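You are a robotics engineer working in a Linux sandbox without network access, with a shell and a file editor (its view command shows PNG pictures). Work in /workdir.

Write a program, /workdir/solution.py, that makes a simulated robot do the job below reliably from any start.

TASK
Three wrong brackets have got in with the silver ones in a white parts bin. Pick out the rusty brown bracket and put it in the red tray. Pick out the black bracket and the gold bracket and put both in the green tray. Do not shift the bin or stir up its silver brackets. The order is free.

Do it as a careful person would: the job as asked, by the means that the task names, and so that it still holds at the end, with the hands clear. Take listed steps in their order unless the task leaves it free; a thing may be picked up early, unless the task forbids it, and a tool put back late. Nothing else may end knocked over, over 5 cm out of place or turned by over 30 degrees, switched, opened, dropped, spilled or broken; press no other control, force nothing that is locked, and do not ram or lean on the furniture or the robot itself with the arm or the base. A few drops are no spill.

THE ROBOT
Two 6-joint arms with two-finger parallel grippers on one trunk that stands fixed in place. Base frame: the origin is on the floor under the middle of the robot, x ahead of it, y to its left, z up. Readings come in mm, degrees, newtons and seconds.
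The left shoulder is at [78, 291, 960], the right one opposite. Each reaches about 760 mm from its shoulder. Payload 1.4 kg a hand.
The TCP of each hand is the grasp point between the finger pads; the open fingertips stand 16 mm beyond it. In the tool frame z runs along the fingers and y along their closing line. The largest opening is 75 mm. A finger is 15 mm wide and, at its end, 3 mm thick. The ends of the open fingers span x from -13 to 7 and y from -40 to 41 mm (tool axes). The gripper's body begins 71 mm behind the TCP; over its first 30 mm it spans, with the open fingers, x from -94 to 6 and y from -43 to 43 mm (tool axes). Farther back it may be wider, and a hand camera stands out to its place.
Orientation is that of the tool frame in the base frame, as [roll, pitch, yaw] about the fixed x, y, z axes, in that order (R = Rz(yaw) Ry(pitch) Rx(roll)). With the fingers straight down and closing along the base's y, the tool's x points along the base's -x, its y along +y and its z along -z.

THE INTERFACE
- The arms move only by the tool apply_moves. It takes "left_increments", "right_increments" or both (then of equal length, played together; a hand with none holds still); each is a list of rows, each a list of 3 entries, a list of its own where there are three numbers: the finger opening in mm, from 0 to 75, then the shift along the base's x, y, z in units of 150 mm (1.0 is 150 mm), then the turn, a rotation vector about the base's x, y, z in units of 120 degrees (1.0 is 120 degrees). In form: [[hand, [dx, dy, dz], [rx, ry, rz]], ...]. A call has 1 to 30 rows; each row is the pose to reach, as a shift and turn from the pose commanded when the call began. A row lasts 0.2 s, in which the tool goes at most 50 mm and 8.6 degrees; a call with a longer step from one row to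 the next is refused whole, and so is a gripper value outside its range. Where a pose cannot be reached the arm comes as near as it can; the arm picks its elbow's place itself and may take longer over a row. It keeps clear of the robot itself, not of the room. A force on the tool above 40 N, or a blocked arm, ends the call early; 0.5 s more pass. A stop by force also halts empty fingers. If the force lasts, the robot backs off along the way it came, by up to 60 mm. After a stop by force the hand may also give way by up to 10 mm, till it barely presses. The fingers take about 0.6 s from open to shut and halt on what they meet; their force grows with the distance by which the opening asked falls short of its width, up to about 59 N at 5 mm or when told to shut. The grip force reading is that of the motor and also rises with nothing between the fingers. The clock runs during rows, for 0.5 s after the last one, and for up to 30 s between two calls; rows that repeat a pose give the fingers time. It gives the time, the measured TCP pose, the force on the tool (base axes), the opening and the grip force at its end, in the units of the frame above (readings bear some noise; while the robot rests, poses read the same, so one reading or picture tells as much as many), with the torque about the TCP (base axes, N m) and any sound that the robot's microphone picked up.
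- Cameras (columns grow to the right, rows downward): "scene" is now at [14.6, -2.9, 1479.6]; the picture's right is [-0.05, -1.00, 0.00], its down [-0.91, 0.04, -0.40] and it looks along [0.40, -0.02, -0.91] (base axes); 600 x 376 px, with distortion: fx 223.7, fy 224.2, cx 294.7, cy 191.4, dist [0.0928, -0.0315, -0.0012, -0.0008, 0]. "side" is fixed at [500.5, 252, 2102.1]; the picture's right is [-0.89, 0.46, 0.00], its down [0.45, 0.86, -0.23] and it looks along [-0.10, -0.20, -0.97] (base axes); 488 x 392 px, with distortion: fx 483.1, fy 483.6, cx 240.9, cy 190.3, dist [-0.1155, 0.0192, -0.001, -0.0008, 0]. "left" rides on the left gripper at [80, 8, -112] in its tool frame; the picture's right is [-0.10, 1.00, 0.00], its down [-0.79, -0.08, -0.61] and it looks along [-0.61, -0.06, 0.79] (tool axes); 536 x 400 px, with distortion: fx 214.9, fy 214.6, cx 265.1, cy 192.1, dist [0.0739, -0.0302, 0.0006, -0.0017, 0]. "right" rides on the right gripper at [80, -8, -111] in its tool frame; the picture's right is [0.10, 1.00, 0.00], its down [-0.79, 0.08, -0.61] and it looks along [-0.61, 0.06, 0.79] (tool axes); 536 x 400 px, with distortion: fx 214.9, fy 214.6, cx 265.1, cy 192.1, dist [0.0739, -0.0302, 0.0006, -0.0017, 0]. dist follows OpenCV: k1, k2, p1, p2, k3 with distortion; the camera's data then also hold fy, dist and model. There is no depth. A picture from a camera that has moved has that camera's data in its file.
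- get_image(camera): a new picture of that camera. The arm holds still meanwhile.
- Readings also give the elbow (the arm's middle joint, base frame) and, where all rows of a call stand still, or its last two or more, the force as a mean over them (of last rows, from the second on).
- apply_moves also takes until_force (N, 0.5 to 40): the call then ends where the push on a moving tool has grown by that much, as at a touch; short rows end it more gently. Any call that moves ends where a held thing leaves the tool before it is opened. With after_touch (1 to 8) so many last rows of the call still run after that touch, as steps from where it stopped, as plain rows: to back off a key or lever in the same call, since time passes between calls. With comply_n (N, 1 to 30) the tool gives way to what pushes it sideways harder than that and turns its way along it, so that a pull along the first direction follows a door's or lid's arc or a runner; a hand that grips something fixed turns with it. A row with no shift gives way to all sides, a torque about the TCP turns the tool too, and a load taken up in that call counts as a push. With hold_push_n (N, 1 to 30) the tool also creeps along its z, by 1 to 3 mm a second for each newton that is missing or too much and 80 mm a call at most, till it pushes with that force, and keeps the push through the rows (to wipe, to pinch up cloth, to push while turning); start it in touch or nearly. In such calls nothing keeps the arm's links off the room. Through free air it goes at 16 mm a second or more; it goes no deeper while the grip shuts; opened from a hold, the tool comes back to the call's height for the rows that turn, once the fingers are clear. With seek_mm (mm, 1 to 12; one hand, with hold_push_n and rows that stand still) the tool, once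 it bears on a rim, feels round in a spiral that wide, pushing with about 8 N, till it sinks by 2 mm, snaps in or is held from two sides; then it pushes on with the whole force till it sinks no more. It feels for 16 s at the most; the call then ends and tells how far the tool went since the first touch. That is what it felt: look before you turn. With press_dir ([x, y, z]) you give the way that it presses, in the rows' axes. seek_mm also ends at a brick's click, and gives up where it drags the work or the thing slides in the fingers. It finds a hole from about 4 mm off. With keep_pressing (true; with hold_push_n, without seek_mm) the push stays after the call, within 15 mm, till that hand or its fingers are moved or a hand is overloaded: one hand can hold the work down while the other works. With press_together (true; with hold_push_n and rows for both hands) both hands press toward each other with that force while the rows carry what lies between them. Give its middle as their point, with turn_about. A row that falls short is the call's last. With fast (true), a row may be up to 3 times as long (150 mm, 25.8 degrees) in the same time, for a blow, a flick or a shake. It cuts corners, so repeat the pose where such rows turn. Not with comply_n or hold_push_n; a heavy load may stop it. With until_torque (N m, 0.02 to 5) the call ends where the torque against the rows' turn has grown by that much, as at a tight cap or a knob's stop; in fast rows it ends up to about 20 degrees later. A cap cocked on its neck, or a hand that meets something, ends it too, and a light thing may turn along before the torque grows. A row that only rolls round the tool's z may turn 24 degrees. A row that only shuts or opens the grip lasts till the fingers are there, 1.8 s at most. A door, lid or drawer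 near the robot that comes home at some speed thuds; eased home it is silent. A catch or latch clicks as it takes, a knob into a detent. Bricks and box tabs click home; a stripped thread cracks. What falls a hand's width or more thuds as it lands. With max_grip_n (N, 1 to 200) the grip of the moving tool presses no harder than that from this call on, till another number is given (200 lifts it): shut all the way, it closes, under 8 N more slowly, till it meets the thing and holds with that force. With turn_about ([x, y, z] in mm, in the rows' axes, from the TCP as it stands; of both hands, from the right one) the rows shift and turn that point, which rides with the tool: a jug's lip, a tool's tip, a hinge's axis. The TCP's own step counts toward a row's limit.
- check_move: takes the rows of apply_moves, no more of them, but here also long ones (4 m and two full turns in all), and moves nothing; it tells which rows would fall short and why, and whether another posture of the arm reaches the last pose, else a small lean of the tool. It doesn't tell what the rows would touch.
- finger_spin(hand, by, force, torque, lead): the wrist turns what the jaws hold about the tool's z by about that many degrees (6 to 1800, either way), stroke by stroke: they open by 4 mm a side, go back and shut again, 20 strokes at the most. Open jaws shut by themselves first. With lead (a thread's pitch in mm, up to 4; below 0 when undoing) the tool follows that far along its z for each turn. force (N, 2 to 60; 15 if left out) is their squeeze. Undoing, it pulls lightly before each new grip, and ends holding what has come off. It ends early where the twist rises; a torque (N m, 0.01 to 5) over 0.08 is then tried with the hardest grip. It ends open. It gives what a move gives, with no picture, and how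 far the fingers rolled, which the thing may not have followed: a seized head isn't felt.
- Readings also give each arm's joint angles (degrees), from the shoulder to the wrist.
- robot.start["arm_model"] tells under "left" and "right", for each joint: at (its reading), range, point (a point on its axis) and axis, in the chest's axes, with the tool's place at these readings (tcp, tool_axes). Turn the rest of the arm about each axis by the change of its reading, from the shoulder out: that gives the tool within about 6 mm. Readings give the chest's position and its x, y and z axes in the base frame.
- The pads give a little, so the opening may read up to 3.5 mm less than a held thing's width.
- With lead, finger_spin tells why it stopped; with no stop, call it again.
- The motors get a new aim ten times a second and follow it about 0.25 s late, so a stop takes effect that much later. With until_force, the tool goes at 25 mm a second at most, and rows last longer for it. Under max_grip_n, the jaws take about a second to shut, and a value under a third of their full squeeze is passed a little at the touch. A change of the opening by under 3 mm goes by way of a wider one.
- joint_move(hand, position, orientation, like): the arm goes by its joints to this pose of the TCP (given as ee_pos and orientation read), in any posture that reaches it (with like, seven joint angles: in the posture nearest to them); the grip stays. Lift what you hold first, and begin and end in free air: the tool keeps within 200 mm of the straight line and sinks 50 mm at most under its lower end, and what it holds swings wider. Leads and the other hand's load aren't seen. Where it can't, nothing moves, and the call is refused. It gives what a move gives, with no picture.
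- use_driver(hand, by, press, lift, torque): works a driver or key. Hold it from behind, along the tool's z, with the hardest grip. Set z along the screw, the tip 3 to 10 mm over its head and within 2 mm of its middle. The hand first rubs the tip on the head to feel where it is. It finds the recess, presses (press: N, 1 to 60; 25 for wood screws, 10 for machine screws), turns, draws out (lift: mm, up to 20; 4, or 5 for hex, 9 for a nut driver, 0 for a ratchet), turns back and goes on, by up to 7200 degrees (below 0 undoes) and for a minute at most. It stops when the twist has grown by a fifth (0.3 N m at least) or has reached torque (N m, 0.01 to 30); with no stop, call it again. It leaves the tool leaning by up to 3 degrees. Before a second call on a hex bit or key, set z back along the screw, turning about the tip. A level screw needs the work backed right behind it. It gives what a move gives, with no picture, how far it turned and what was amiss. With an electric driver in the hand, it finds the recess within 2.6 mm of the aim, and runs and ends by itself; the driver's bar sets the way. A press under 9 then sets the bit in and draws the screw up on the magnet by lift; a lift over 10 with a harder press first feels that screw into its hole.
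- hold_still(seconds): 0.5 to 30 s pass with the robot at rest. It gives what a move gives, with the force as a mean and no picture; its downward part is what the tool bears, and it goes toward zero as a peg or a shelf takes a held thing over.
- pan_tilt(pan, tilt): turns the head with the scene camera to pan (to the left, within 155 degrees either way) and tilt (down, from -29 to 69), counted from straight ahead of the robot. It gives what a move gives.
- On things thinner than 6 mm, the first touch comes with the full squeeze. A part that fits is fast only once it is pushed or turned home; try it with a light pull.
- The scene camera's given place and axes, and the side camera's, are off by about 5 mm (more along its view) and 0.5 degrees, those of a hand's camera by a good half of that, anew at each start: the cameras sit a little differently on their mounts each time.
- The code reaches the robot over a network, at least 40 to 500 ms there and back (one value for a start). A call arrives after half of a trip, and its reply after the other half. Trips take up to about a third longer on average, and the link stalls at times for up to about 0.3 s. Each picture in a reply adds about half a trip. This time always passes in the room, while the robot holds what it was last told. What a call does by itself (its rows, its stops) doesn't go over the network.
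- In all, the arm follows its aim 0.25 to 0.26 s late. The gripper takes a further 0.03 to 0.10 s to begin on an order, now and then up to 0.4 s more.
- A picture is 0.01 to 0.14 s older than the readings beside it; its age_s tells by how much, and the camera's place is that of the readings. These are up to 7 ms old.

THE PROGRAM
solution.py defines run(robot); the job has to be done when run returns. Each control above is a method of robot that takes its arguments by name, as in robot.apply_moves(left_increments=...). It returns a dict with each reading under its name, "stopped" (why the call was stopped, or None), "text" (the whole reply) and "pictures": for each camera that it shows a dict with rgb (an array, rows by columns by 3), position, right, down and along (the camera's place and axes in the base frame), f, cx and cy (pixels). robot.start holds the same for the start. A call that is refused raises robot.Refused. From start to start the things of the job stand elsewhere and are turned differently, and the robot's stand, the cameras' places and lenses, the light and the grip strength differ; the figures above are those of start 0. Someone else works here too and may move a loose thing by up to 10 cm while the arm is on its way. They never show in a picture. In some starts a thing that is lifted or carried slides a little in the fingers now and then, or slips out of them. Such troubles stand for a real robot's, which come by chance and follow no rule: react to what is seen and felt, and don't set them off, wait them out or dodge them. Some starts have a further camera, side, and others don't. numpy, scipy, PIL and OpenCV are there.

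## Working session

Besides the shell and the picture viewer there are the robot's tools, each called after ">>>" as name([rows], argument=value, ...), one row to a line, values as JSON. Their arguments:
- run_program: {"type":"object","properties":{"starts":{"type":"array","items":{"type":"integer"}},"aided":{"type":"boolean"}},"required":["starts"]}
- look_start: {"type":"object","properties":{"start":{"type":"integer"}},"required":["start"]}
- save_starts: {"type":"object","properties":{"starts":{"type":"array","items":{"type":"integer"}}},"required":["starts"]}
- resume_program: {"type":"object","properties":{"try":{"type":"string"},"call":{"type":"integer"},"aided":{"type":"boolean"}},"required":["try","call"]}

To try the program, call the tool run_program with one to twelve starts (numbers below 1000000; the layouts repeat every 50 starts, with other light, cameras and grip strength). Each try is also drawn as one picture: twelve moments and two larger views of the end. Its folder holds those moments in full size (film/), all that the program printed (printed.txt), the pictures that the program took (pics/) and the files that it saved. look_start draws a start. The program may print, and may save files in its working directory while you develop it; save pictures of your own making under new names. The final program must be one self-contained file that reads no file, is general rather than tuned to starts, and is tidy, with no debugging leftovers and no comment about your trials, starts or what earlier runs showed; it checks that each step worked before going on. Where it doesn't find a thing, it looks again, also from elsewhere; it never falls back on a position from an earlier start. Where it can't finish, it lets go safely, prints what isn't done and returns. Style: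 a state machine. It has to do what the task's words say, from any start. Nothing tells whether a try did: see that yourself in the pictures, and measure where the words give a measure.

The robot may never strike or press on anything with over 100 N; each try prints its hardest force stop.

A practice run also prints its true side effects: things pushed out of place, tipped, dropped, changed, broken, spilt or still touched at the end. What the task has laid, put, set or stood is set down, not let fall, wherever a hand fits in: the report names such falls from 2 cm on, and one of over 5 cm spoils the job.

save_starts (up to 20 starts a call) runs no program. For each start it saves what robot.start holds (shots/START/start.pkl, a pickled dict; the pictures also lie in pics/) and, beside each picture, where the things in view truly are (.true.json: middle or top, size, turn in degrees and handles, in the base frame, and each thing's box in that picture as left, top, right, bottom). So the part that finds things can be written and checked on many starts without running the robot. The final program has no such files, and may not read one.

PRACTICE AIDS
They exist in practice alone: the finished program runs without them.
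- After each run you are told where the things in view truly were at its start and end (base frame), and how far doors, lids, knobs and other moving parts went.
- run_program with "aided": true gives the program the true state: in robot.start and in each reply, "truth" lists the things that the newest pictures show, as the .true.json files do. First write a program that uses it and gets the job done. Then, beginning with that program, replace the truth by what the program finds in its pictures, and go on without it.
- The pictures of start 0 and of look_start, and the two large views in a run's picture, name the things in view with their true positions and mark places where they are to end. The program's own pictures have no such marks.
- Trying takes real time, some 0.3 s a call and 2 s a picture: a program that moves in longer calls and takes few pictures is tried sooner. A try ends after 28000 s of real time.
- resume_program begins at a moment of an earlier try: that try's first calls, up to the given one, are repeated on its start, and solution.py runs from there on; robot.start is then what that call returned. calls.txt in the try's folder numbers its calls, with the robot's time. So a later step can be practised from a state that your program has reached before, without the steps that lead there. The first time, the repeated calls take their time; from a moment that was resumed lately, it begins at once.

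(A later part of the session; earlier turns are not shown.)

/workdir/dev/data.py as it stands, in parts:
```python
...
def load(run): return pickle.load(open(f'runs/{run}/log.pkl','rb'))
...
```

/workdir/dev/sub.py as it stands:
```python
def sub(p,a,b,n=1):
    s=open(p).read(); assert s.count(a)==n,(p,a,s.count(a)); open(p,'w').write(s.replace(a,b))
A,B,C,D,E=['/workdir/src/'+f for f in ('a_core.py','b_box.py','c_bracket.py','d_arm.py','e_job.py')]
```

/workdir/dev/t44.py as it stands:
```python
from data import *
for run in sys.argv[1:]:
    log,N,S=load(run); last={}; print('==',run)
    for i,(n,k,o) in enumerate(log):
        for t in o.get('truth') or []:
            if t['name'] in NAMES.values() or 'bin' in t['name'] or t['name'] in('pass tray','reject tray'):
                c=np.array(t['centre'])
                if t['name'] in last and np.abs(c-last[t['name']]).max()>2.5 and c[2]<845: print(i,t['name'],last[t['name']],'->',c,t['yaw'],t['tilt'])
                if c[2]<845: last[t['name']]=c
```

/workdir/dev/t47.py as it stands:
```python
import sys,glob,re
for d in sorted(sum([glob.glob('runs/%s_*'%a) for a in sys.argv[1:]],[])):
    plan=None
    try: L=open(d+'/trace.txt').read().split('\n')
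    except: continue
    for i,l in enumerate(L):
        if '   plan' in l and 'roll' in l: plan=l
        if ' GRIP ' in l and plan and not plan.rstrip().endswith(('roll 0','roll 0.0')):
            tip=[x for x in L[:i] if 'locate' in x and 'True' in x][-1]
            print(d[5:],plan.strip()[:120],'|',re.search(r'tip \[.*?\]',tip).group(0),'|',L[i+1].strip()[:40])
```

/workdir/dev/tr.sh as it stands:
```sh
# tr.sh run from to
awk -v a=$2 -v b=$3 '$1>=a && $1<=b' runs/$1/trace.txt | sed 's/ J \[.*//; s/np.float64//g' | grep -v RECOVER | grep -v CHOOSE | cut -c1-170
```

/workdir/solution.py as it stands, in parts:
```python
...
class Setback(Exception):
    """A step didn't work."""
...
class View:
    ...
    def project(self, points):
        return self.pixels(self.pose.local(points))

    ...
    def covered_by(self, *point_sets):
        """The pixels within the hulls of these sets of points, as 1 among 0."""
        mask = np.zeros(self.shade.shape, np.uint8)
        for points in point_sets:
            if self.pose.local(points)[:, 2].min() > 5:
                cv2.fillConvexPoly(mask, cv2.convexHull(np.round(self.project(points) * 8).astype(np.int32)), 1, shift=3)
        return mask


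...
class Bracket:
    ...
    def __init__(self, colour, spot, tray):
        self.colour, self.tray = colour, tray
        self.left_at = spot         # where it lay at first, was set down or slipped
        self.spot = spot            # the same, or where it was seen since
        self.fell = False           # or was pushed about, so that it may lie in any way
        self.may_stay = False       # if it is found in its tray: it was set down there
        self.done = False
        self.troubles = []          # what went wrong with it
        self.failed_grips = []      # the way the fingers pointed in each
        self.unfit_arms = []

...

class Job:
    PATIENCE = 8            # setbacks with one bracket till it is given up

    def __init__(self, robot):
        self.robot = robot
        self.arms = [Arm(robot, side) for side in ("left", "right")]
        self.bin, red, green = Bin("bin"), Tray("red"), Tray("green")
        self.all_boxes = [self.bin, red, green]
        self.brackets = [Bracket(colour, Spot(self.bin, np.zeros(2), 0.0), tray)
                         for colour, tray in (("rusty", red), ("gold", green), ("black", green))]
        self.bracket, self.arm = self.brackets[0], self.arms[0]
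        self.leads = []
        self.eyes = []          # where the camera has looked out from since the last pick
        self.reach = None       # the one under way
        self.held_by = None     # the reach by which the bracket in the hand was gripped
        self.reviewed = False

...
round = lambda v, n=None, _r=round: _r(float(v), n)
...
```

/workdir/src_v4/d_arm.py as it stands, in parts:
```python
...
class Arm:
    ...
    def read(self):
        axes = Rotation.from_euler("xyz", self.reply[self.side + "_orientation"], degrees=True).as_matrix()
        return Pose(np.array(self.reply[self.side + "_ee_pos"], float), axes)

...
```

```bash
cd /workdir; export PYTHONPATH=$PYTHONPATH:dev; diff -r src_v4 src; python dev/t44.py 024_start6 024_start21; sh dev/tr.sh 024_start6 24 62 | grep -v "locate red" | cut -c1-160; python dev/t47.py 024
```

```text
diff -r src_v4/e_job.py src/e_job.py
14a15,16
>     LEAST_ROOM = -3.0   # the hand's outline is a generous one
> 
17c19
<         return self.spot.frame @ tip_pose((gap + 7 * abs(axes[2, 1])) * UP - 2 * heading(self.yaw), axes)
---
>         return self.spot.frame @ tip_pose(gap * UP - 2 * heading(self.yaw), axes)
30c32
<         if room < -3:
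---
>         if room < self.LEAST_ROOM:
75c77
<     for yaw, opening, lean, roll in product((0, 180), (25, 21), range(6, 43, 3), (0, -13, 13, -25, 25)):
---
>     for yaw, opening, lean, roll in product((0, 180), (25, 21), range(6, 43, 3), (0, -12, 12, -17, 17)):
275c277
<             needed = min(reach.room(self.obstacles()), 7) - 3
---
>             needed = np.clip(reach.room(self.obstacles()) - 3, Reach.LEAST_ROOM, 4)
282c284
<     def steer(self, gap, tolerance, last_tolerance=0.0):
---
>     def steer(self, gap, tolerance, last_tolerance):
308c310
<         self.steer(32, 6)
---
>         self.steer(32, 6, 9)
325,326c327
<         if not 5 < arm.width < 18:
<             self.bracket.fell = True
---
>         if arm.width > 16:      # more than one bracket
327a329,330
>         if not arm.holding:
>             self.bracket.fell = True
359,360c362,363
<         self.steer(36, 6)
<         self.steer(14 - lowest, 4)
---
>         self.steer(36, 6, 9)
>         self.steer(14 - lowest, 4, 6)
380a384
>         arm.lift()
387d390
<         arm.lift()
== 024_start6
25 yellow zinc bracket [426.  -7. 824.] -> [428.   4. 825.] 16.0 24
25 rusty bracket [426.  47. 824.] -> [446.   3. 830.] -50.0 118
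47 black bracket [426.  20. 824.] -> [430.  41. 825.] 65.0 24
47 yellow zinc bracket [428.   4. 825.] -> [422.  -9. 825.] 70.0 24
47 rusty bracket [446.   3. 830.] -> [442.   6. 832.] -29.0 88
52 rusty bracket [442.   6. 832.] -> [ 427. -149.  826.] 24.0 89
54 rusty bracket [ 427. -149.  826.] -> [ 428. -149.  802.] 24.0 89
56 rusty bracket [ 428. -149.  802.] -> [ 429. -148.  796.] 24.0 89
57 rusty bracket [ 429. -148.  796.] -> [ 428. -149.  791.] 23.0 90
78 yellow zinc bracket [422.  -9. 825.] -> [480. 289. 823.] 177.0 25
80 yellow zinc bracket [480. 289. 823.] -> [478. 289. 804.] 177.0 25
82 yellow zinc bracket [478. 289. 804.] -> [479. 288. 791.] 177.0 26
104 black bracket [431.  41. 825.] -> [466. 329. 826.] -160.0 20
106 black bracket [466. 329. 826.] -> [466. 330. 802.] -159.0 19
108 black bracket [466. 330. 802.] -> [466. 331. 792.] -159.0 19
109 black bracket [466. 331. 792.] -> [466. 331. 789.] -159.0 24
== 024_start21
24 rusty bracket [425.  48. 825.] -> [ 430. -199.  822.] 56.0 2
26 rusty bracket [ 430. -199.  822.] -> [ 428. -197.  798.] 56.0 2
28 rusty bracket [ 428. -197.  798.] -> [ 430. -197.  789.] 57.0 2
162 black bracket [426.  20. 825.] -> [342. 188. 825.] -24.0 4
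164 black bracket [342. 188. 824.] -> [340. 184. 804.] -24.0 4
166 black bracket [340. 184. 804.] -> [340. 184. 791.] -24.0 4
167 black bracket [340. 184. 791.] -> [340. 184. 788.] -24.0 0
 24    plan 315 cost [1.5] red tray [0.0, 0.0] 97.2 yaw 0 lean 24 open 25 roll 0.0
 24    INJECTED slip [424.0, 51.5, 885.3]
 25    STOP the held thing left the tool ["right joints allow a turn about the tool's z of: [90.0, -150.0]"]
 25 SETBACK the right arm stopped short (the held thing left the tool)
 26 LOOK_OUT rusty right w 0.0
 27    look 135 cost [0.6] [436.2, 8.8, 888.0] lean 15.0
 29 INSPECT rusty right w 75.0
 30    locate bin True [0.98] box [448.4, 27.0] 0.9 m0.36 tip [-12.8, -16.9, 71.1] lvl [0.0, 2.4] -0.8
 30    sight rusty bin False 0.89 (True, [-2.1, -12.6], -42.2, (0, 24)) 
 30 APPROACH rusty right w 75.0
 31    plan 259 cost [2.4] bin [-2.1, -12.6] -42.2 yaw 0 lean 27 open 25 roll 0
 33    locate bin True [0.95] box [449.0, 25.6] 1.0 m0.36 tip [-3.6, -10.6, 68.4] lvl [-0.2, 1.2] -1.8
 33    sight rusty bin True 0.5 (True, [5.6, -20.3], 151.8, (0, 0)) 
 34    plan 257 cost [4.1] bin [5.6, -20.3] -28.2 yaw 0 lean 27 open 25 roll 0
 36    locate bin True [1.0] box [451.0, 23.2] 0.6 m0.36 tip [2.1, -16.6, 66.1] lvl [-0.1, 1.5] -2.1
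 36    sight rusty bin True 0.61 (True, [5.0, -21.6], 150.1, (0, 0)) 
 36 DESCEND rusty right w 25.2
 38    locate bin True [1.0] box [450.6, 23.7] 0.5 m0.36 tip [3.3, -20.9, 31.7] lvl [0.1, 1.4] -1.4
 38    sight rusty bin True 0.69 (True, [1.7, -18.7], 150.5, (0, 0)) 
 40    locate bin True [0.95] box [448.9, 25.8] 0.8 m0.36 tip [1.3, -19.4, 14.3] lvl [0.1, 1.5] -1.7
 40    sight rusty bin True 0.72 (True, [2.3, -18.8], 151.2, (0, 0)) 
 42    locate bin True [0.94] box [449.5, 25.1] 0.7 m0.36 tip [-0.3, -15.6, 7.3] lvl [0.0, 1.5] -1.8
 44    locate bin True [0.95] box [450.8, 23.5] 0.4 m0.36 tip [-0.2, -15.6, 7.3] lvl [0.0, 1.4] -1.5
 46    locate bin True [0.94] box [450.8, 23.4] 0.4 m0.36 tip [-0.2, -15.6, 7.3] lvl [0.0, 1.4] -1.4
 46 GRIP rusty right w 25.0
 48 CARRY rusty right w 4.7
 49    plan 315 cost [1.5] red tray [0.0, 0.0] 97.2 yaw 0 lean 24 open 25 roll 0.0
 51 LOWER rusty right w 4.7
 56 RELEASE rusty right w 4.7
 58 INSPECT rusty right w 13.7
 59    sight rusty red tray False 0.73 (False, [6.4, -11.9], -83.4, (-90, 0)) 
 60 LOOK_OUT gold left w 74.8
 61    look 135 cost [0.6] [432.8, 43.2, 888.0] lean 15.0
 62 INSPECT gold left w 74.8
024_start12 69    plan 122 cost [22.2] bench [6.4, 7.8] -171.9 yaw 180 lean 15 open 25 roll -12 | tip [-8.6, 94.9, -37.3] | 79 CARRY gold left w 13.3
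024_start18 106    plan 46 cost [42.0] bench [1.0, -2.3] 2.8 yaw 0 lean 9 open 25 roll -17 | tip [-11.5, 80.7, -36.0] | 120 CARRY black left w 13.3
024_start4 35    plan 61 cost [43.1] bench [2.8, -0.3] -4.6 yaw 0 lean 6 open 25 roll 17 | tip [-30.3, -79.8, -36.2] | 49 CARRY rusty right w 13.4
```

```bash
cd /workdir; export PYTHONPATH=$PYTHONPATH:dev; python dev/t44.py 024_start4 024_start12 024_start18 024_start19 024_start22 024_start24 | grep -E "==|bin|tray|steel"; cat dev/t42.py | head -40
```

```text
== 024_start4
== 024_start12
== 024_start18
== 024_start19
== 024_start22
== 024_start24
# t42.py run:i ...  picture crop with found outline + evidence
from data import *
ims=[]; cache={}
for a in sys.argv[1:]:
    run,i=a.split(':'); i=int(i)
    if run not in cache: cache[run]=load(run)
    log,N,S=cache[run]; s=[s for s in S if s['i']==i][0]
    v,b=sightview(log,s); br=Bracket(s['colour'],None,None); near=s['near'] and Spot(b,*s['near'])
    f,c=sightc(br,v,b,near); w=b.window(v)*v.clear
    ev=br.evidence(v,w,b)*w
    im=big(v,2,1.2); e=cv2.resize((np.dstack([ev*255+(1-w)*60,ev*255,ev*255])).clip(0,255).astype(np.uint8),None,fx=2,fy=2)
    if f:
        px=v.project(f.frame.place(ring(17,7,4,5))); dots(im,px,2,(0,0,255)); dots(e,px,2,(0,0,255)); c0=px.mean(0)*2
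    else: c0=v.project(b.frame.place([[0,0,b.FLOOR_Z]]))[0]*2
    tr=[t for t in log[i][2].get('truth',[]) if t.get('name')==NAMES[s['colour']]]
    if tr and 'box' in tr[0]:
        bx=tr[0]['box']; bx=bx[s['side']] if isinstance(bx,dict) else bx
        cv2.rectangle(im,(int(bx[0]*2),int(bx[1]*2)),(int(bx[2]*2),int(bx[3]*2)),(0,255,0),1); c0=np.array([bx[0]+bx[2],bx[1]+bx[3]])
    t=np.hstack([crop(im,c0,330,260),crop(e,c0,200,260)]); cv2.putText(t,'%s %.2f'%(a[4:],c),(3,14),0,0.5,(0,255,255),1); ims.append(t)
tile(ims,3)
```

```bash
cd /workdir; export PYTHONPATH=$PYTHONPATH:dev; cat > /tmp/e3.py <<'EOF'
from sub import *
sub(E, """        if arm.width > 16:      # more than one bracket
""", """        if arm.holding and not 5 < arm.width < 16:      # not the width of one bracket
""")
EOF
python /tmp/e3.py
cat src/[a-e]_*.py > /tmp/final.py
awk 'length>120{print FILENAME":"FNR": "length}' src/*.py
python -m pyflakes /tmp/final.py 2>&1 | head; python -m pycodestyle --max-line-length=120 /tmp/final.py 2>&1 | head
python - <<'EOF'
import ast,re,collections
s=open('/tmp/final.py').read(); t=ast.parse(s)
names=collections.Counter(re.findall(r'[A-Za-z_]\w*',s))
d=set()
for n in ast.walk(t):
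    if isinstance(n,(ast.FunctionDef,ast.ClassDef)): d.add(n.name)
    if isinstance(n,ast.Name) and isinstance(n.ctx,ast.Store): d.add(n.id)
    if isinstance(n,ast.Attribute) and isinstance(n.ctx,ast.Store): d.add(n.attr)
    if isinstance(n,ast.arg): d.add(n.arg)
    if isinstance(n,ast.alias): d.add((n.asname or n.name))
print('used once:',sorted(x for x in d if names[x]<2))
print('triple blanks at', [s[:m.start()].count('\n')+1 for m in re.finditer(r'\n\n\n\n',s)])
EOF
grep -n "\.rim\b\| rim = " /tmp/final.py; grep -n "print(" /tmp/final.py; grep -n "open(\|import " /tmp/final.py; grep -n "#" /tmp/final.py | sed 's/.*# /# /' | cut -c1-120
```

```text
src/a_core.py:172: 121
python3.13: No module named pyflakes
python3.13: No module named pycodestyle
used once: ['__matmul__', 'approach', 'carry', 'choose', 'descend', 'finish', 'inspect', 'look_out', 'recover', 'release', 'review', 'survey']
triple blanks at [314]
347:    rim = np.empty((0, 3))
1019:        cut_off = sum(y < -0.85 * z for _, y, z in camera.local(lead.support.rim))
1362:                print(f"The {arm.side} hand is not drawn back: {trouble}")
1365:                print(f"The {box.name} was not found.")
1368:                print(f"Not done: the {bracket.colour} bracket is not known to be in the {bracket.tray.name}.",
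8:import heapq
9:from dataclasses import dataclass, replace
10:from enum import Enum, auto
11:from itertools import product
13:import cv2
14:import numpy as np
15:from scipy.spatial.transform import Rotation
# the fingertips' height on the way, well over the bin
# the fingertips' lowest corner, tool axes
# from an arm's base, along the bench
# the hands don't work nearer to the robot's middle
# the grid on which boxes are sought
# ---------------------------------------------------------------- geometry
# ---------------------------------------------------------------- pictures
# takes out the colour cast
# 0 where the hand is in the way
# for ranking matches in one picture
# 1 where all that is in view agrees with the pattern, 0 for no likeness
# of the visible points of signed edges, those that fit
# the mean error of all visible points, in pixels
# the last unknown is the edges' bloom
# ---------------------------------------------------------------- the bin, the trays and the bench
# of a bracket that is taken as seen on it
# that it stands at xy; 1 is sure
# by how much it has fitted the pictures better than with a quarter turn more
# it is nearly square
# ---------------------------------------------------------------- the brackets
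# a bracket's roll and pitch: how unlikely
# on edge, they must be clear of it as seen from above too
# where it lay at first, was set down or slipped
# the same, or where it was seen since
# or was pushed about, so that it may lie in any way
# if it is found in its tray: it was set down there
# what went wrong with it
# the way the fingers pointed in each
# less the blur
# with the glare
# ---------------------------------------------------------------- the arms
# z: far x, thickness
# a straight arm is hard to steer
# the share of the edges that fit, less if the readings speak against it
# how far friction holds each joint back
# in a row, so that the arm doesn't swing
# the commanded joint angles, where they are known
# the reading's error of tilt ...
# ... and of height
# the camera, tool axes
# Planning
# Moving
# Seeing
# ---------------------------------------------------------------- plans
# of the hand, from the spot's
# to the side, away from a wall
# points of what the hand holds, tool axes
# the hand's outline is a generous one
# they surround a bracket that was seen in part
# ---------------------------------------------------------------- the job
# find the bin and the trays
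# the next bracket, and the arm for it
# bring the camera to where the bracket may be
# is it there? In its tray, it is done
# after a setback
# are the earlier ones still in their trays?
# setbacks with one bracket till it is given up
# where the camera has looked out from since the last pick
# the one under way
# the reach by which the bracket in the hand was gripped
# Finding things
# Going to a spot
# Picking up
# it fell in: one try to set it down properly
# the fingertips may come to rest on other brackets
# no box tells the height: feel for the bench
# the jaws turn the bracket their way
# not the width of one bracket
# Setting down
# Troubles and the end
```

```bash
cd /workdir; export PYTHONPATH=$PYTHONPATH:dev; cat > /tmp/e4.py <<'EOF'
from sub import *
sub(A, """                cv2.fillConvexPoly(mask, cv2.convexHull(np.round(self.project(points) * 8).astype(np.int32)), 1, shift=3)
""", """                hull = cv2.convexHull(np.round(self.project(points) * 8).astype(np.int32))
                cv2.fillConvexPoly(mask, hull, 1, shift=3)
""")
sub(E, """class Job:
    PATIENCE""", """class Job:
    \"\"\"The state machine. Each state is the method of its name, which gives the next state or raises a Setback.\"\"\"

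    PATIENCE""")
sub(E, "self.bracket, self.arm = self.brackets[0], self.arms[0]", "self.bracket, self.arm = self.brackets[0], self.arms[0]     # those at work")
sub(C, "        self.fell = False           # or was pushed about, so that it may lie in any way",
       "        self.fell = False           # it fell or was pushed about, so it may lie in any way")
sub(C, "        self.may_stay = False       # if it is found in its tray: it was set down there",
       "        self.may_stay = False       # it was set down, so it is done once it is seen in its tray")
s=open(A).read().rstrip('\n')+'\n'; open(A,'w').write(s)
EOF
python /tmp/e4.py; cat src/[a-e]_*.py > solution.py; rm -rf src_v5; cp -r src src_v5
python - <<'EOF'
import re,ast
s=open('/workdir/solution.py').read(); ast.parse(s)
print(len(s.split('\n')),'lines; longest',max(map(len,s.split('\n'))),'; triple blanks',len(re.findall(r'\n\n\n\n',s)),'; dev words',re.findall(r'SCEN|pickle|truth|TRACE|open\(',s))
EOF
tail -8 solution.py; md5sum solution.py
```

```text
1377 lines; longest 120 ; triple blanks 0 ; dev words ['SCEN', 'SCEN']
            if not bracket.done:
                print(f"Not done: the {bracket.colour} bracket is not known to be in the {bracket.tray.name}.",
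                      *bracket.troubles[-1:])
        return State.END


def run(robot):
    Job(robot).run()
89a08f8f7f821630244e5345e4915243  solution.py
```

>>> run_program(starts=[40,41,42,43,44,45,46,47,48,49])

```text
start 40: the program ran to its end; ended at 181 s after 99 calls; force stops 0; side effects: none; picture: runs/025_start40/film.png
truly, at the start (base frame, mm): black bracket middle [426.0, 20.0, 824.0], turned 0.0 degrees; pass tray middle [486.0, 214.0, 794.0], turned -38.0 degrees; yellow zinc bracket middle [426.0, -7.0, 824.0], turned 0.0 degrees; rusty bracket middle [426.0, 47.0, 824.0], turned 0.0 degrees; reject tray middle [350.0, -147.0, 794.0], turned -143.0 degrees; steel bracket middle [474.0, 57.0, 824.0], turned -179.0 degrees; steel bracket middle [474.0, -19.0, 826.0], turned -13.0 degrees; steel bracket middle [478.0, 41.0, 824.0], turned 177.0 degrees; steel bracket middle [473.0, -2.0, 829.0], turned 153.0 degrees; steel bracket middle [472.0, 1.0, 829.0], turned 153.0 degrees; steel bracket middle [467.0, 12.0, 824.0], turned 117.0 degrees; white parts bin middle [450.0, 20.0, 813.0], turned -90.0 degrees; steel bracket middle [475.0, 12.0, 827.0], turned 165.0 degrees; steel bracket middle [485.0, 26.0, 826.0], turned -93.0 degrees; steel bracket middle [492.0, 3.0, 831.0], turned 85.0 degrees; steel bracket middle [621.0, 274.0, 784.0], turned -26.0 degrees
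truly, at the end (base frame, mm): black bracket middle [507.0, 203.0, 788.0], turned -32.0 degrees; pass tray middle [486.0, 214.0, 794.0], turned -38.0 degrees; yellow zinc bracket middle [470.0, 228.0, 789.0], turned -10.0 degrees; rusty bracket middle [349.0, -148.0, 788.0], turned 27.0 degrees; reject tray middle [350.0, -147.0, 794.0], turned -143.0 degrees
truly, parts that move: lamp button slides from 0 (shut) to 2 (open) mm: -0 at the start, -0 to -0 on the way, -0 at the end; right cupboard left door turns from 0 (shut) to 100 (open) degrees: 0 at the start, 0 to 0 on the way, 0 at the end

start 41: the program ran to its end; ended at 182 s after 99 calls; force stops 0; side effects: none; picture: runs/025_start41/film.png
truly, at the start (base frame, mm): black bracket middle [476.0, 20.0, 824.0], turned 0.0 degrees; pass tray middle [449.0, 249.0, 794.0], turned 91.0 degrees; yellow zinc bracket middle [476.0, -7.0, 824.0], turned 0.0 degrees; rusty bracket middle [476.0, 47.0, 824.0], turned 0.0 degrees; reject tray middle [398.0, -206.0, 794.0], turned 132.0 degrees; steel bracket middle [524.0, 57.0, 824.0], turned -179.0 degrees; white parts bin middle [500.0, 20.0, 813.0], turned -90.0 degrees; steel bracket middle [528.0, 41.0, 824.0], turned 177.0 degrees; steel bracket middle [524.0, -19.0, 826.0], turned -13.0 degrees; steel bracket middle [517.0, 12.0, 824.0], turned 117.0 degrees; steel bracket middle [525.0, 12.0, 827.0], turned 165.0 degrees; steel bracket middle [523.0, -2.0, 829.0], turned 153.0 degrees; steel bracket middle [522.0, 1.0, 829.0], turned 153.0 degrees; steel bracket middle [535.0, 26.0, 826.0], turned -93.0 degrees; steel bracket middle [542.0, 3.0, 831.0], turned 85.0 degrees
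truly, at the end (base frame, mm): black bracket middle [451.0, 273.0, 789.0], turned 16.0 degrees; pass tray middle [449.0, 249.0, 794.0], turned 91.0 degrees; yellow zinc bracket middle [447.0, 225.0, 788.0], turned -10.0 degrees; rusty bracket middle [396.0, -205.0, 789.0], turned 34.0 degrees; reject tray middle [398.0, -206.0, 794.0], turned 132.0 degrees
truly, parts that move: right cupboard left door turns from 0 (shut) to 100 (open) degrees: 0 at the start, 0 to 0 on the way, 0 at the end; lamp button slides from 0 (shut) to 2 (open) mm: -0 at the start, -0 to -0 on the way, -0 at the end

start 42: the program ran to its end; ended at 164 s after 93 calls; force stops 0; side effects: none; picture: runs/025_start42/film.png
truly, at the start (base frame, mm): black bracket middle [426.0, 20.0, 824.0], turned 0.0 degrees; pass tray middle [390.0, 226.0, 794.0], turned -100.0 degrees; yellow zinc bracket middle [426.0, -7.0, 824.0], turned 0.0 degrees; rusty bracket middle [426.0, 47.0, 824.0], turned 0.0 degrees; reject tray middle [555.0, -195.0, 794.0], turned -66.0 degrees; steel bracket middle [474.0, 57.0, 824.0], turned -179.0 degrees; steel bracket middle [478.0, 41.0, 824.0], turned 177.0 degrees; white parts bin middle [450.0, 20.0, 813.0], turned -90.0 degrees; steel bracket middle [467.0, 12.0, 824.0], turned 117.0 degrees; steel bracket middle [475.0, 12.0, 827.0], turned 165.0 degrees; steel bracket middle [485.0, 26.0, 826.0], turned -93.0 degrees; steel bracket middle [472.0, 1.0, 829.0], turned 153.0 degrees; steel bracket middle [473.0, -2.0, 829.0], turned 153.0 degrees; steel bracket middle [474.0, -19.0, 826.0], turned -13.0 degrees; steel bracket middle [492.0, 3.0, 831.0], turned 85.0 degrees; steel bracket middle [621.0, 274.0, 784.0],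 turned -26.0 degrees
truly, at the end (base frame, mm): black bracket middle [393.0, 248.0, 788.0], turned -18.0 degrees; pass tray middle [390.0, 226.0, 794.0], turned -100.0 degrees; yellow zinc bracket middle [386.0, 205.0, 788.0], turned -11.0 degrees; rusty bracket middle [553.0, -196.0, 788.0], turned 14.0 degrees; reject tray middle [555.0, -195.0, 794.0], turned -66.0 degrees
truly, parts that move: lamp button slides from 0 (shut) to 2 (open) mm: -0 at the start, -0 to -0 on the way, -0 at the end

start 43: the program ran to its end; ended at 180 s after 108 calls; force stops 0; side effects: none; picture: runs/025_start43/film.png
truly, at the start (base frame, mm): black bracket middle [476.0, 70.0, 824.0], turned 0.0 degrees; pass tray middle [524.0, 304.0, 794.0], turned 5.0 degrees; yellow zinc bracket middle [476.0, 43.0, 824.0], turned 0.0 degrees; rusty bracket middle [476.0, 97.0, 824.0], turned 0.0 degrees; reject tray middle [488.0, -122.0, 794.0], turned 118.0 degrees; steel bracket middle [524.0, 107.0, 824.0], turned -179.0 degrees; white parts bin middle [500.0, 70.0, 813.0], turned -90.0 degrees; steel bracket middle [528.0, 91.0, 824.0], turned 177.0 degrees; steel bracket middle [517.0, 62.0, 824.0], turned 117.0 degrees; steel bracket middle [525.0, 62.0, 827.0], turned 165.0 degrees; steel bracket middle [522.0, 51.0, 829.0], turned 153.0 degrees; steel bracket middle [523.0, 48.0, 829.0], turned 153.0 degrees; steel bracket middle [535.0, 76.0, 826.0], turned -93.0 degrees; steel bracket middle [524.0, 31.0, 826.0], turned -13.0 degrees; steel bracket middle [527.0, 32.0, 824.0], turned -11.0 degrees; steel bracket middle [542.0, 53.0, 831.0], turned 85.0 degrees
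truly, at the end (base frame, mm): black bracket middle [540.0, 307.0, 788.0], turned 3.0 degrees; pass tray middle [524.0, 306.0, 794.0], turned 5.0 degrees; yellow zinc bracket middle [500.0, 303.0, 788.0], turned 3.0 degrees; rusty bracket middle [486.0, -124.0, 788.0], turned 24.0 degrees; reject tray middle [488.0, -122.0, 794.0], turned 118.0 degrees

start 44: the program ran to its end; ended at 167 s after 93 calls; force stops 0; side effects: none; picture: runs/025_start44/film.png
truly, at the start (base frame, mm): black bracket middle [376.0, 70.0, 824.0], turned 0.0 degrees; pass tray middle [459.0, 212.0, 794.0], turned 67.0 degrees; yellow zinc bracket middle [376.0, 43.0, 824.0], turned 0.0 degrees; rusty bracket middle [376.0, 97.0, 824.0], turned 0.0 degrees; reject tray middle [312.0, -167.0, 794.0], turned -113.0 degrees; steel bracket middle [424.0, 107.0, 824.0], turned -179.0 degrees; steel bracket middle [428.0, 91.0, 824.0], turned 177.0 degrees; steel bracket middle [417.0, 62.0, 824.0], turned 117.0 degrees; steel bracket middle [425.0, 62.0, 827.0], turned 165.0 degrees; white parts bin middle [400.0, 70.0, 813.0], turned -90.0 degrees; steel bracket middle [435.0, 76.0, 826.0], turned -93.0 degrees; steel bracket middle [422.0, 51.0, 829.0], turned 153.0 degrees; steel bracket middle [423.0, 48.0, 829.0], turned 153.0 degrees; steel bracket middle [442.0, 53.0, 831.0], turned 85.0 degrees; steel bracket middle [424.0, 31.0, 826.0], turned -13.0 degrees; steel bracket middle [427.0, 32.0, 824.0], turned -11.0 degrees
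truly, at the end (base frame, mm): black bracket middle [444.0, 195.0, 788.0], turned -10.0 degrees; pass tray middle [459.0, 212.0, 794.0], turned 67.0 degrees; yellow zinc bracket middle [470.0, 231.0, 789.0], turned -10.0 degrees; rusty bracket middle [308.0, -170.0, 788.0], turned 29.0 degrees; reject tray middle [312.0, -167.0, 794.0], turned -113.0 degrees; lamp plug middle [564.0, -644.0, 832.0], turned -180.0 degrees; steel bracket middle [571.0, 390.0, 783.0], turned 8.0 degrees; pocket tray middle [582.0, 530.0, 784.0], turned -90.0 degrees; steel bracket middle [571.0, 324.0, 784.0], turned -26.0 degrees; steel bracket middle [424.0, 107.0, 824.0], turned -179.0 degrees
truly, parts that move: lamp button slides from 0 (shut) to 2 (open) mm: -0 at the start, -0 to -0 on the way, -0 at the end

start 45: the program ran to its end; ended at 175 s after 96 calls; force stops 0; side effects: none; picture: runs/025_start45/film.png
truly, at the start (base frame, mm): black bracket middle [476.0, 20.0, 824.0], turned 0.0 degrees; pass tray middle [549.0, 215.0, 794.0], turned 148.0 degrees; yellow zinc bracket middle [476.0, -7.0, 824.0], turned 0.0 degrees; rusty bracket middle [476.0, 47.0, 824.0], turned 0.0 degrees; reject tray middle [423.0, -138.0, 794.0], turned -75.0 degrees; steel bracket middle [524.0, 57.0, 824.0], turned -179.0 degrees; steel bracket middle [524.0, -19.0, 826.0], turned -13.0 degrees; white parts bin middle [500.0, 20.0, 813.0], turned -90.0 degrees; steel bracket middle [528.0, 41.0, 824.0], turned 177.0 degrees; steel bracket middle [523.0, -2.0, 829.0], turned 153.0 degrees; steel bracket middle [522.0, 1.0, 829.0], turned 153.0 degrees; steel bracket middle [517.0, 12.0, 824.0], turned 117.0 degrees; steel bracket middle [525.0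, 12.0, 827.0], turned 165.0 degrees; steel bracket middle [535.0, 26.0, 826.0], turned -93.0 degrees; steel bracket middle [542.0, 3.0, 831.0], turned 85.0 degrees; steel bracket middle [671.0, 273.0, 784.0], turned -26.0 degrees
truly, at the end (base frame, mm): black bracket middle [531.0, 225.0, 788.0], turned -12.0 degrees; pass tray middle [549.0, 215.0, 794.0], turned 148.0 degrees; yellow zinc bracket middle [568.0, 202.0, 788.0], turned -29.0 degrees; rusty bracket middle [423.0, -136.0, 789.0], turned 24.0 degrees; reject tray middle [423.0, -138.0, 794.0], turned -75.0 degrees

start 46: the program ran to its end; ended at 180 s after 97 calls; force stops 0; side effects: none; picture: runs/025_start46/film.png
truly, at the start (base frame, mm): black bracket middle [476.0, 20.0, 824.0], turned 0.0 degrees; pass tray middle [429.0, 175.0, 794.0], turned 75.0 degrees; yellow zinc bracket middle [476.0, -7.0, 824.0], turned 0.0 degrees; rusty bracket middle [476.0, 47.0, 824.0], turned 0.0 degrees; reject tray middle [458.0, -153.0, 794.0], turned 56.0 degrees; steel bracket middle [524.0, -19.0, 826.0], turned -13.0 degrees; steel bracket middle [523.0, -2.0, 829.0], turned 153.0 degrees; steel bracket middle [522.0, 1.0, 829.0], turned 153.0 degrees; steel bracket middle [517.0, 12.0, 824.0], turned 117.0 degrees; white parts bin middle [500.0, 20.0, 813.0], turned -90.0 degrees; steel bracket middle [525.0, 12.0, 827.0], turned 165.0 degrees; steel bracket middle [524.0, 57.0, 824.0], turned -179.0 degrees; steel bracket middle [542.0, 3.0, 831.0], turned 85.0 degrees; steel bracket middle [528.0, 41.0, 824.0], turned 177.0 degrees; steel bracket middle [535.0, 26.0, 826.0], turned -93.0 degrees
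truly, at the end (base frame, mm): black bracket middle [434.0, 198.0, 788.0], turned -14.0 degrees; pass tray middle [429.0, 175.0, 794.0], turned 75.0 degrees; yellow zinc bracket middle [423.0, 154.0, 788.0], turned -18.0 degrees; rusty bracket middle [461.0, -156.0, 788.0], turned 40.0 degrees; reject tray middle [458.0, -153.0, 794.0], turned 56.0 degrees

start 47: the program ran to its end; ended at 188 s after 96 calls; force stops 0; side effects: none; picture: runs/025_start47/film.png
truly, at the start (base frame, mm): black bracket middle [426.0, 20.0, 824.0], turned 0.0 degrees; pass tray middle [401.0, 228.0, 794.0], turned -28.0 degrees; yellow zinc bracket middle [426.0, -7.0, 824.0], turned 0.0 degrees; rusty bracket middle [426.0, 47.0, 824.0], turned 0.0 degrees; reject tray middle [392.0, -120.0, 794.0], turned 149.0 degrees; steel bracket middle [474.0, -19.0, 826.0], turned -13.0 degrees; steel bracket middle [473.0, -2.0, 829.0], turned 153.0 degrees; steel bracket middle [472.0, 1.0, 829.0], turned 153.0 degrees; steel bracket middle [474.0, 57.0, 824.0], turned -179.0 degrees; steel bracket middle [477.0, -18.0, 824.0], turned -11.0 degrees; steel bracket middle [467.0, 12.0, 824.0], turned 117.0 degrees; white parts bin middle [450.0, 20.0, 813.0], turned -90.0 degrees; steel bracket middle [475.0, 12.0, 827.0], turned 165.0 degrees; steel bracket middle [478.0, 41.0, 824.0], turned 177.0 degrees; steel bracket middle [492.0, 3.0, 831.0], turned 85.0 degrees; steel bracket middle [485.0, 26.0, 826.0], turned -93.0 degrees
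truly, at the end (base frame, mm): black bracket middle [419.0, 213.0, 789.0], turned -29.0 degrees; pass tray middle [401.0, 228.0, 794.0], turned -28.0 degrees; yellow zinc bracket middle [381.0, 238.0, 788.0], turned -9.0 degrees; rusty bracket middle [389.0, -124.0, 788.0], turned 50.0 degrees; reject tray middle [392.0, -120.0, 794.0], turned 149.0 degrees

start 48: the program ran to its end; ended at 179 s after 95 calls; force stops 0; side effects: none; picture: runs/025_start48/film.png
truly, at the start (base frame, mm): black bracket middle [426.0, 20.0, 824.0], turned 0.0 degrees; pass tray middle [500.0, 247.0, 794.0], turned -140.0 degrees; yellow zinc bracket middle [426.0, -7.0, 824.0], turned 0.0 degrees; rusty bracket middle [426.0, 47.0, 824.0], turned 0.0 degrees; reject tray middle [451.0, -205.0, 794.0], turned -151.0 degrees; steel bracket middle [474.0, 57.0, 824.0], turned -179.0 degrees; steel bracket middle [478.0, 41.0, 824.0], turned 177.0 degrees; white parts bin middle [450.0, 20.0, 813.0], turned -90.0 degrees; steel bracket middle [467.0, 12.0, 824.0], turned 117.0 degrees; steel bracket middle [475.0, 12.0, 827.0], turned 165.0 degrees; steel bracket middle [485.0, 26.0, 826.0], turned -93.0 degrees; steel bracket middle [474.0, -19.0, 826.0], turned -13.0 degrees; steel bracket middle [472.0, 1.0, 829.0], turned 153.0 degrees; steel bracket middle [473.0, -2.0, 829.0], turned 153.0 degrees; steel bracket middle [492.0, 3.0, 831.0], turned 85.0 degrees; steel bracket middle [621.0, 274.0, 784.0], turned -26.0 degrees
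truly, at the end (base frame, mm): black bracket middle [518.0, 260.0, 789.0], turned -26.0 degrees; pass tray middle [500.0, 247.0, 794.0], turned -140.0 degrees; yellow zinc bracket middle [478.0, 238.0, 788.0], turned -7.0 degrees; rusty bracket middle [449.0, -206.0, 788.0], turned 14.0 degrees; reject tray middle [451.0, -205.0, 794.0], turned -151.0 degrees
truly, parts that move: lamp button slides from 0 (shut) to 2 (open) mm: -0 at the start, -0 to -0 on the way, -0 at the end

start 49: the program ran to its end; ended at 184 s after 93 calls; force stops 0; side effects: none; picture: runs/025_start49/film.png
truly, at the start (base frame, mm): black bracket middle [426.0, -30.0, 824.0], turned 0.0 degrees; pass tray middle [357.0, 168.0, 794.0], turned -133.0 degrees; yellow zinc bracket middle [426.0, -57.0, 824.0], turned 0.0 degrees; rusty bracket middle [426.0, -3.0, 824.0], turned 0.0 degrees; reject tray middle [469.0, -257.0, 794.0], turned 0.0 degrees; steel bracket middle [474.0, -69.0, 826.0], turned -13.0 degrees; steel bracket middle [477.0, -68.0, 824.0], turned -11.0 degrees; steel bracket middle [473.0, -52.0, 829.0], turned 153.0 degrees; steel bracket middle [472.0, -49.0, 829.0], turned 153.0 degrees; steel bracket middle [467.0, -38.0, 824.0], turned 117.0 degrees; steel bracket middle [475.0, -38.0, 827.0], turned 165.0 degrees; white parts bin middle [450.0, -30.0, 813.0], turned -90.0 degrees; steel bracket middle [492.0, -47.0, 831.0], turned 85.0 degrees; steel bracket middle [485.0, -24.0, 826.0], turned -93.0 degrees; steel bracket middle [478.0, -9.0, 824.0], turned 177.0 degrees; steel bracket middle [474.0, 7.0, 824.0], turned -179.0 degrees
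truly, at the end (base frame, mm): black bracket middle [343.0, 153.0, 788.0], turned -22.0 degrees; pass tray middle [357.0, 168.0, 794.0], turned -133.0 degrees; yellow zinc bracket middle [370.0, 185.0, 788.0], turned -25.0 degrees; rusty bracket middle [469.0, -255.0, 788.0], turned 8.0 degrees; reject tray middle [469.0, -257.0, 794.0], turned 0.0 degrees; sample button middle [603.0, 605.0, 821.0], slid to -0.0 (shut 0.0, open 2.0)
truly, parts that move: sample button slides from 0 (shut) to 2 (open) mm: -0 at the start, -0 to -0 on the way, -0 at the end
```

```bash
cd /workdir; grep -n -o "[A-Z]*SCEN[A-Z]*" solution.py; ls runs/025_start40 runs/025_start40/film; ls runs/025_start40/pics | head -12; ls runs/025_start40/pics | grep -c .; ls runs/025_start40/pics | grep scene; cat runs/025_start*/printed.txt | head; python -c "
from PIL import Image; import glob
for f in sorted(glob.glob('runs/025_start40/film/*'))[::5]+glob.glob('runs/025_start40/pics/*scene*.png'): print(f, Image.open(f).size)"
```

```text
1058:DESCEND
1262:DESCEND
runs/025_start40:
calls.txt
film
film.png
pics
printed.txt
solution.py

runs/025_start40/film:
00_0s.png
01_13s.png
02_31s.png
03_42s.png
04_53s.png
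05_74s.png
06_86s.png
07_104s.png
08_116s.png
09_133s.png
10_162s.png
11_181s.png
000_left.json
000_left.png
000_right.json
000_right.png
000_scene.json
000_scene.png
000_side.json
000_side.png
008_scene.json
008_scene.png
013_right.json
013_right.png
74
000_scene.json
000_scene.png
008_scene.json
008_scene.png
runs/025_start40/film/00_0s.png (640, 400)
runs/025_start40/film/05_74s.png (640, 400)
runs/025_start40/film/10_162s.png (640, 400)
runs/025_start40/pics/000_scene.png (600, 376)
runs/025_start40/pics/008_scene.png (600, 376)
```

View /workdir/runs/025_start43/film.png

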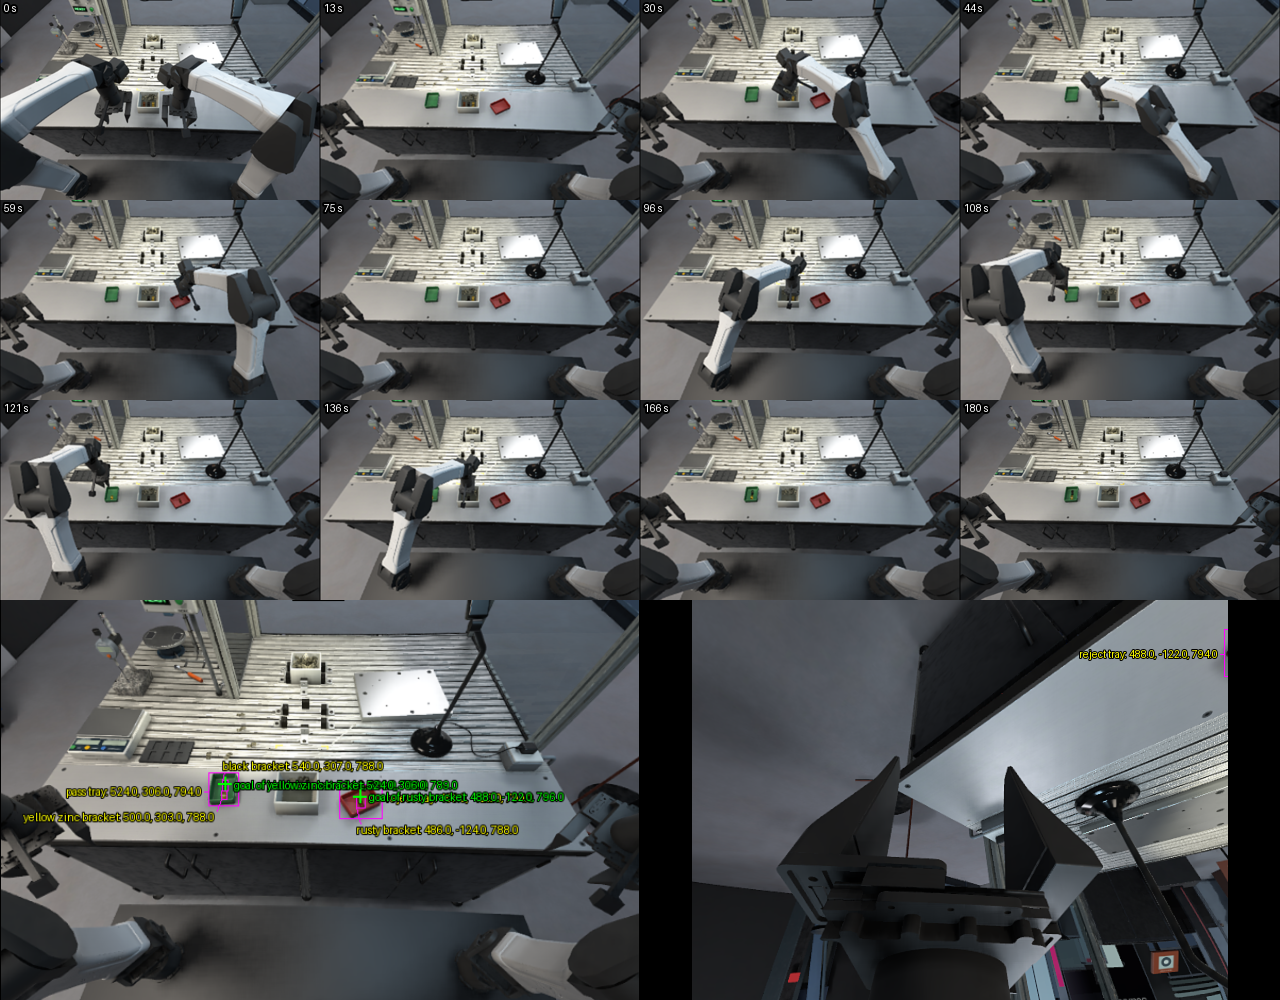

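```bash
cd /workdir; cat > dev/t48.py <<'EOF'
# bin shift between an early clear film frame and the last one, after aligning the bench
import glob, sys, json, cv2, numpy as np
BIN={40:(450,20),41:(500,20),42:(450,20),43:(500,70),44:(400,70),45:(500,20),46:(500,20),47:(450,20),48:(450,20),49:(450,-30)}
tiles=[]
for s,xy in BIN.items():
    d=f'runs/025_start{s}'; F=sorted(glob.glob(d+'/film/*.png'))
    a,b=cv2.imread(F[1]),cv2.imread(F[-1]); ga,gb=(cv2.cvtColor(x,cv2.COLOR_BGR2GRAY) for x in (a,b))
    sift=cv2.SIFT_create(); m=np.zeros_like(ga); m[20:290,60:580]=1
    (ka,da),(kb,db)=sift.detectAndCompute(ga,m),sift.detectAndCompute(gb,m)
    mm=[p for p,q in cv2.BFMatcher().knnMatch(da,db,k=2) if p.distance<.7*q.distance]
    H,_=cv2.findHomography(np.float32([ka[p.queryIdx].pt for p in mm]),np.float32([kb[p.trainIdx].pt for p in mm]),cv2.RANSAC,1.0)
    a=cv2.warpPerspective(a,H,(640,400),flags=cv2.INTER_CUBIC); ga=cv2.cvtColor(a,cv2.COLOR_BGR2GRAY)
    c=json.load(open(sorted(glob.glob(d+'/pics/*scene.json'))[-1])); c=c.get('camera',c)
    p=np.array([c['right'],c['down'],c['along']])@(np.array([*xy,830])-c['position']); f=c['f']*640/600
    u,v=(np.array([320,200])+f*p[:2]/p[2]).round().astype(int)
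    cut=lambda im,r: im[v-r:v+r,u-r:u+r]
    w=np.eye(2,3,dtype=np.float32)
    cc,w=cv2.findTransformECC(cut(ga,28).astype(np.float32),cut(gb,28).astype(np.float32),w,cv2.MOTION_TRANSLATION,(3,100,1e-6),None,1)
    print(s,F[1][-8:],'shift mm',np.round(w[:,2]*p[2]/f,1),'corr',round(cc,3))
    t=np.vstack([cv2.resize(cut(x,30),None,fx=4,fy=4,interpolation=cv2.INTER_CUBIC) for x in (a,b)]); cv2.putText(t,str(s),(4,18),0,.6,(0,255,255),2); tiles.append(t)
cv2.imwrite('dev/bins_before_after.png',np.vstack([np.hstack(tiles[:5]),np.hstack(tiles[5:])]))
EOF
python dev/t48.py
```

```text
40 _13s.png shift mm [-0.3  0.4] corr 0.966
41 _13s.png shift mm [ 1.3 -1.9] corr 0.942
42 _13s.png shift mm [-0.3 -0.3] corr 0.951
43 _13s.png shift mm [0.2 0.1] corr 0.958
44 _12s.png shift mm [ 0.5 -1.1] corr 0.941
45 _13s.png shift mm [ 0.  -0.1] corr 0.96
46 _13s.png shift mm [-0.9 -2.1] corr 0.952
47 _13s.png shift mm [-1.6 -1.4] corr 0.918
48 _13s.png shift mm [1.2 0.9] corr 0.947
49 _13s.png shift mm [-0.5 -0.4] corr 0.962
```

View /workdir/dev/bins_before_after.png

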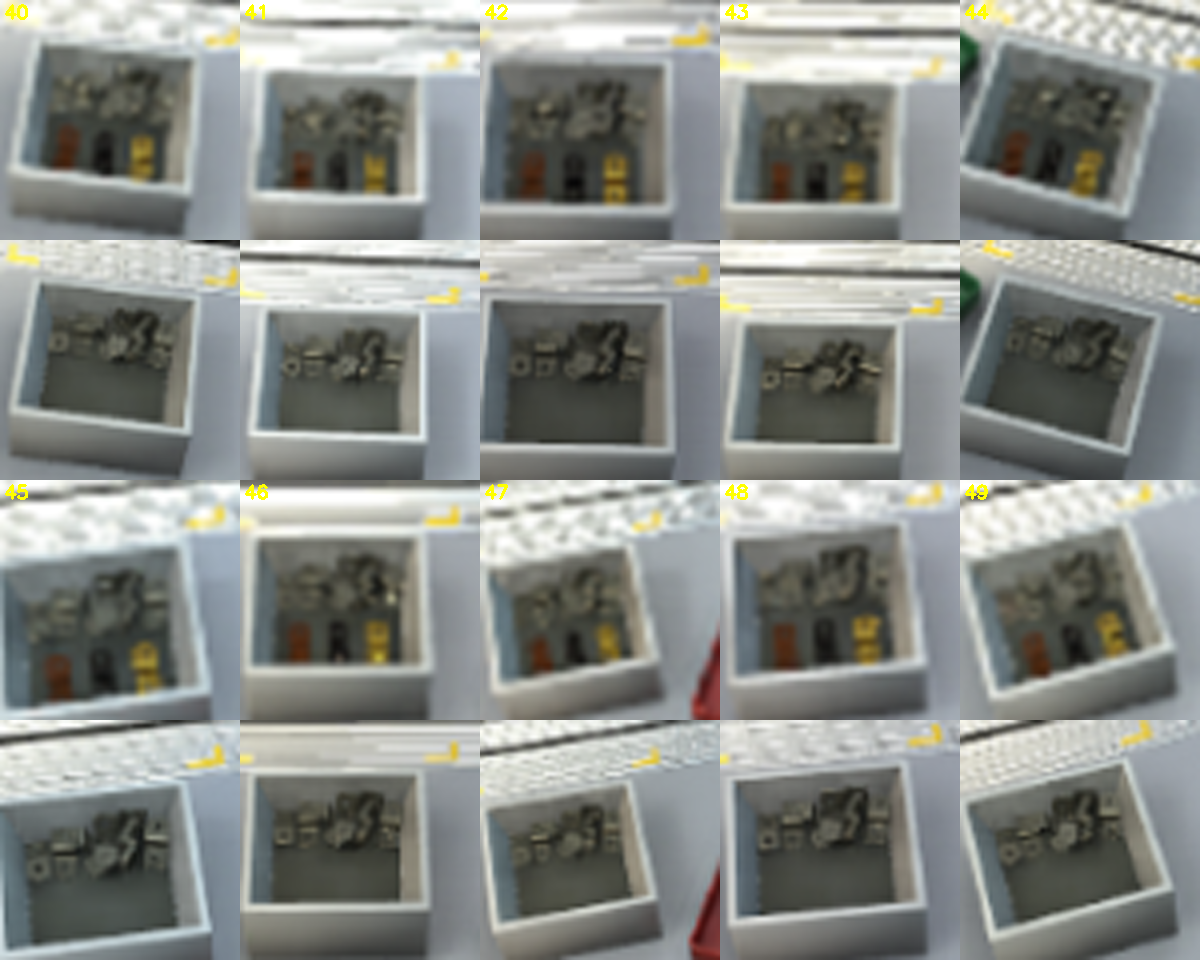

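```bash
cd /workdir; cmp solution.py runs/025_start49/solution.py && echo "solution.py is the tested file"
```

```text
solution.py is the tested file
```

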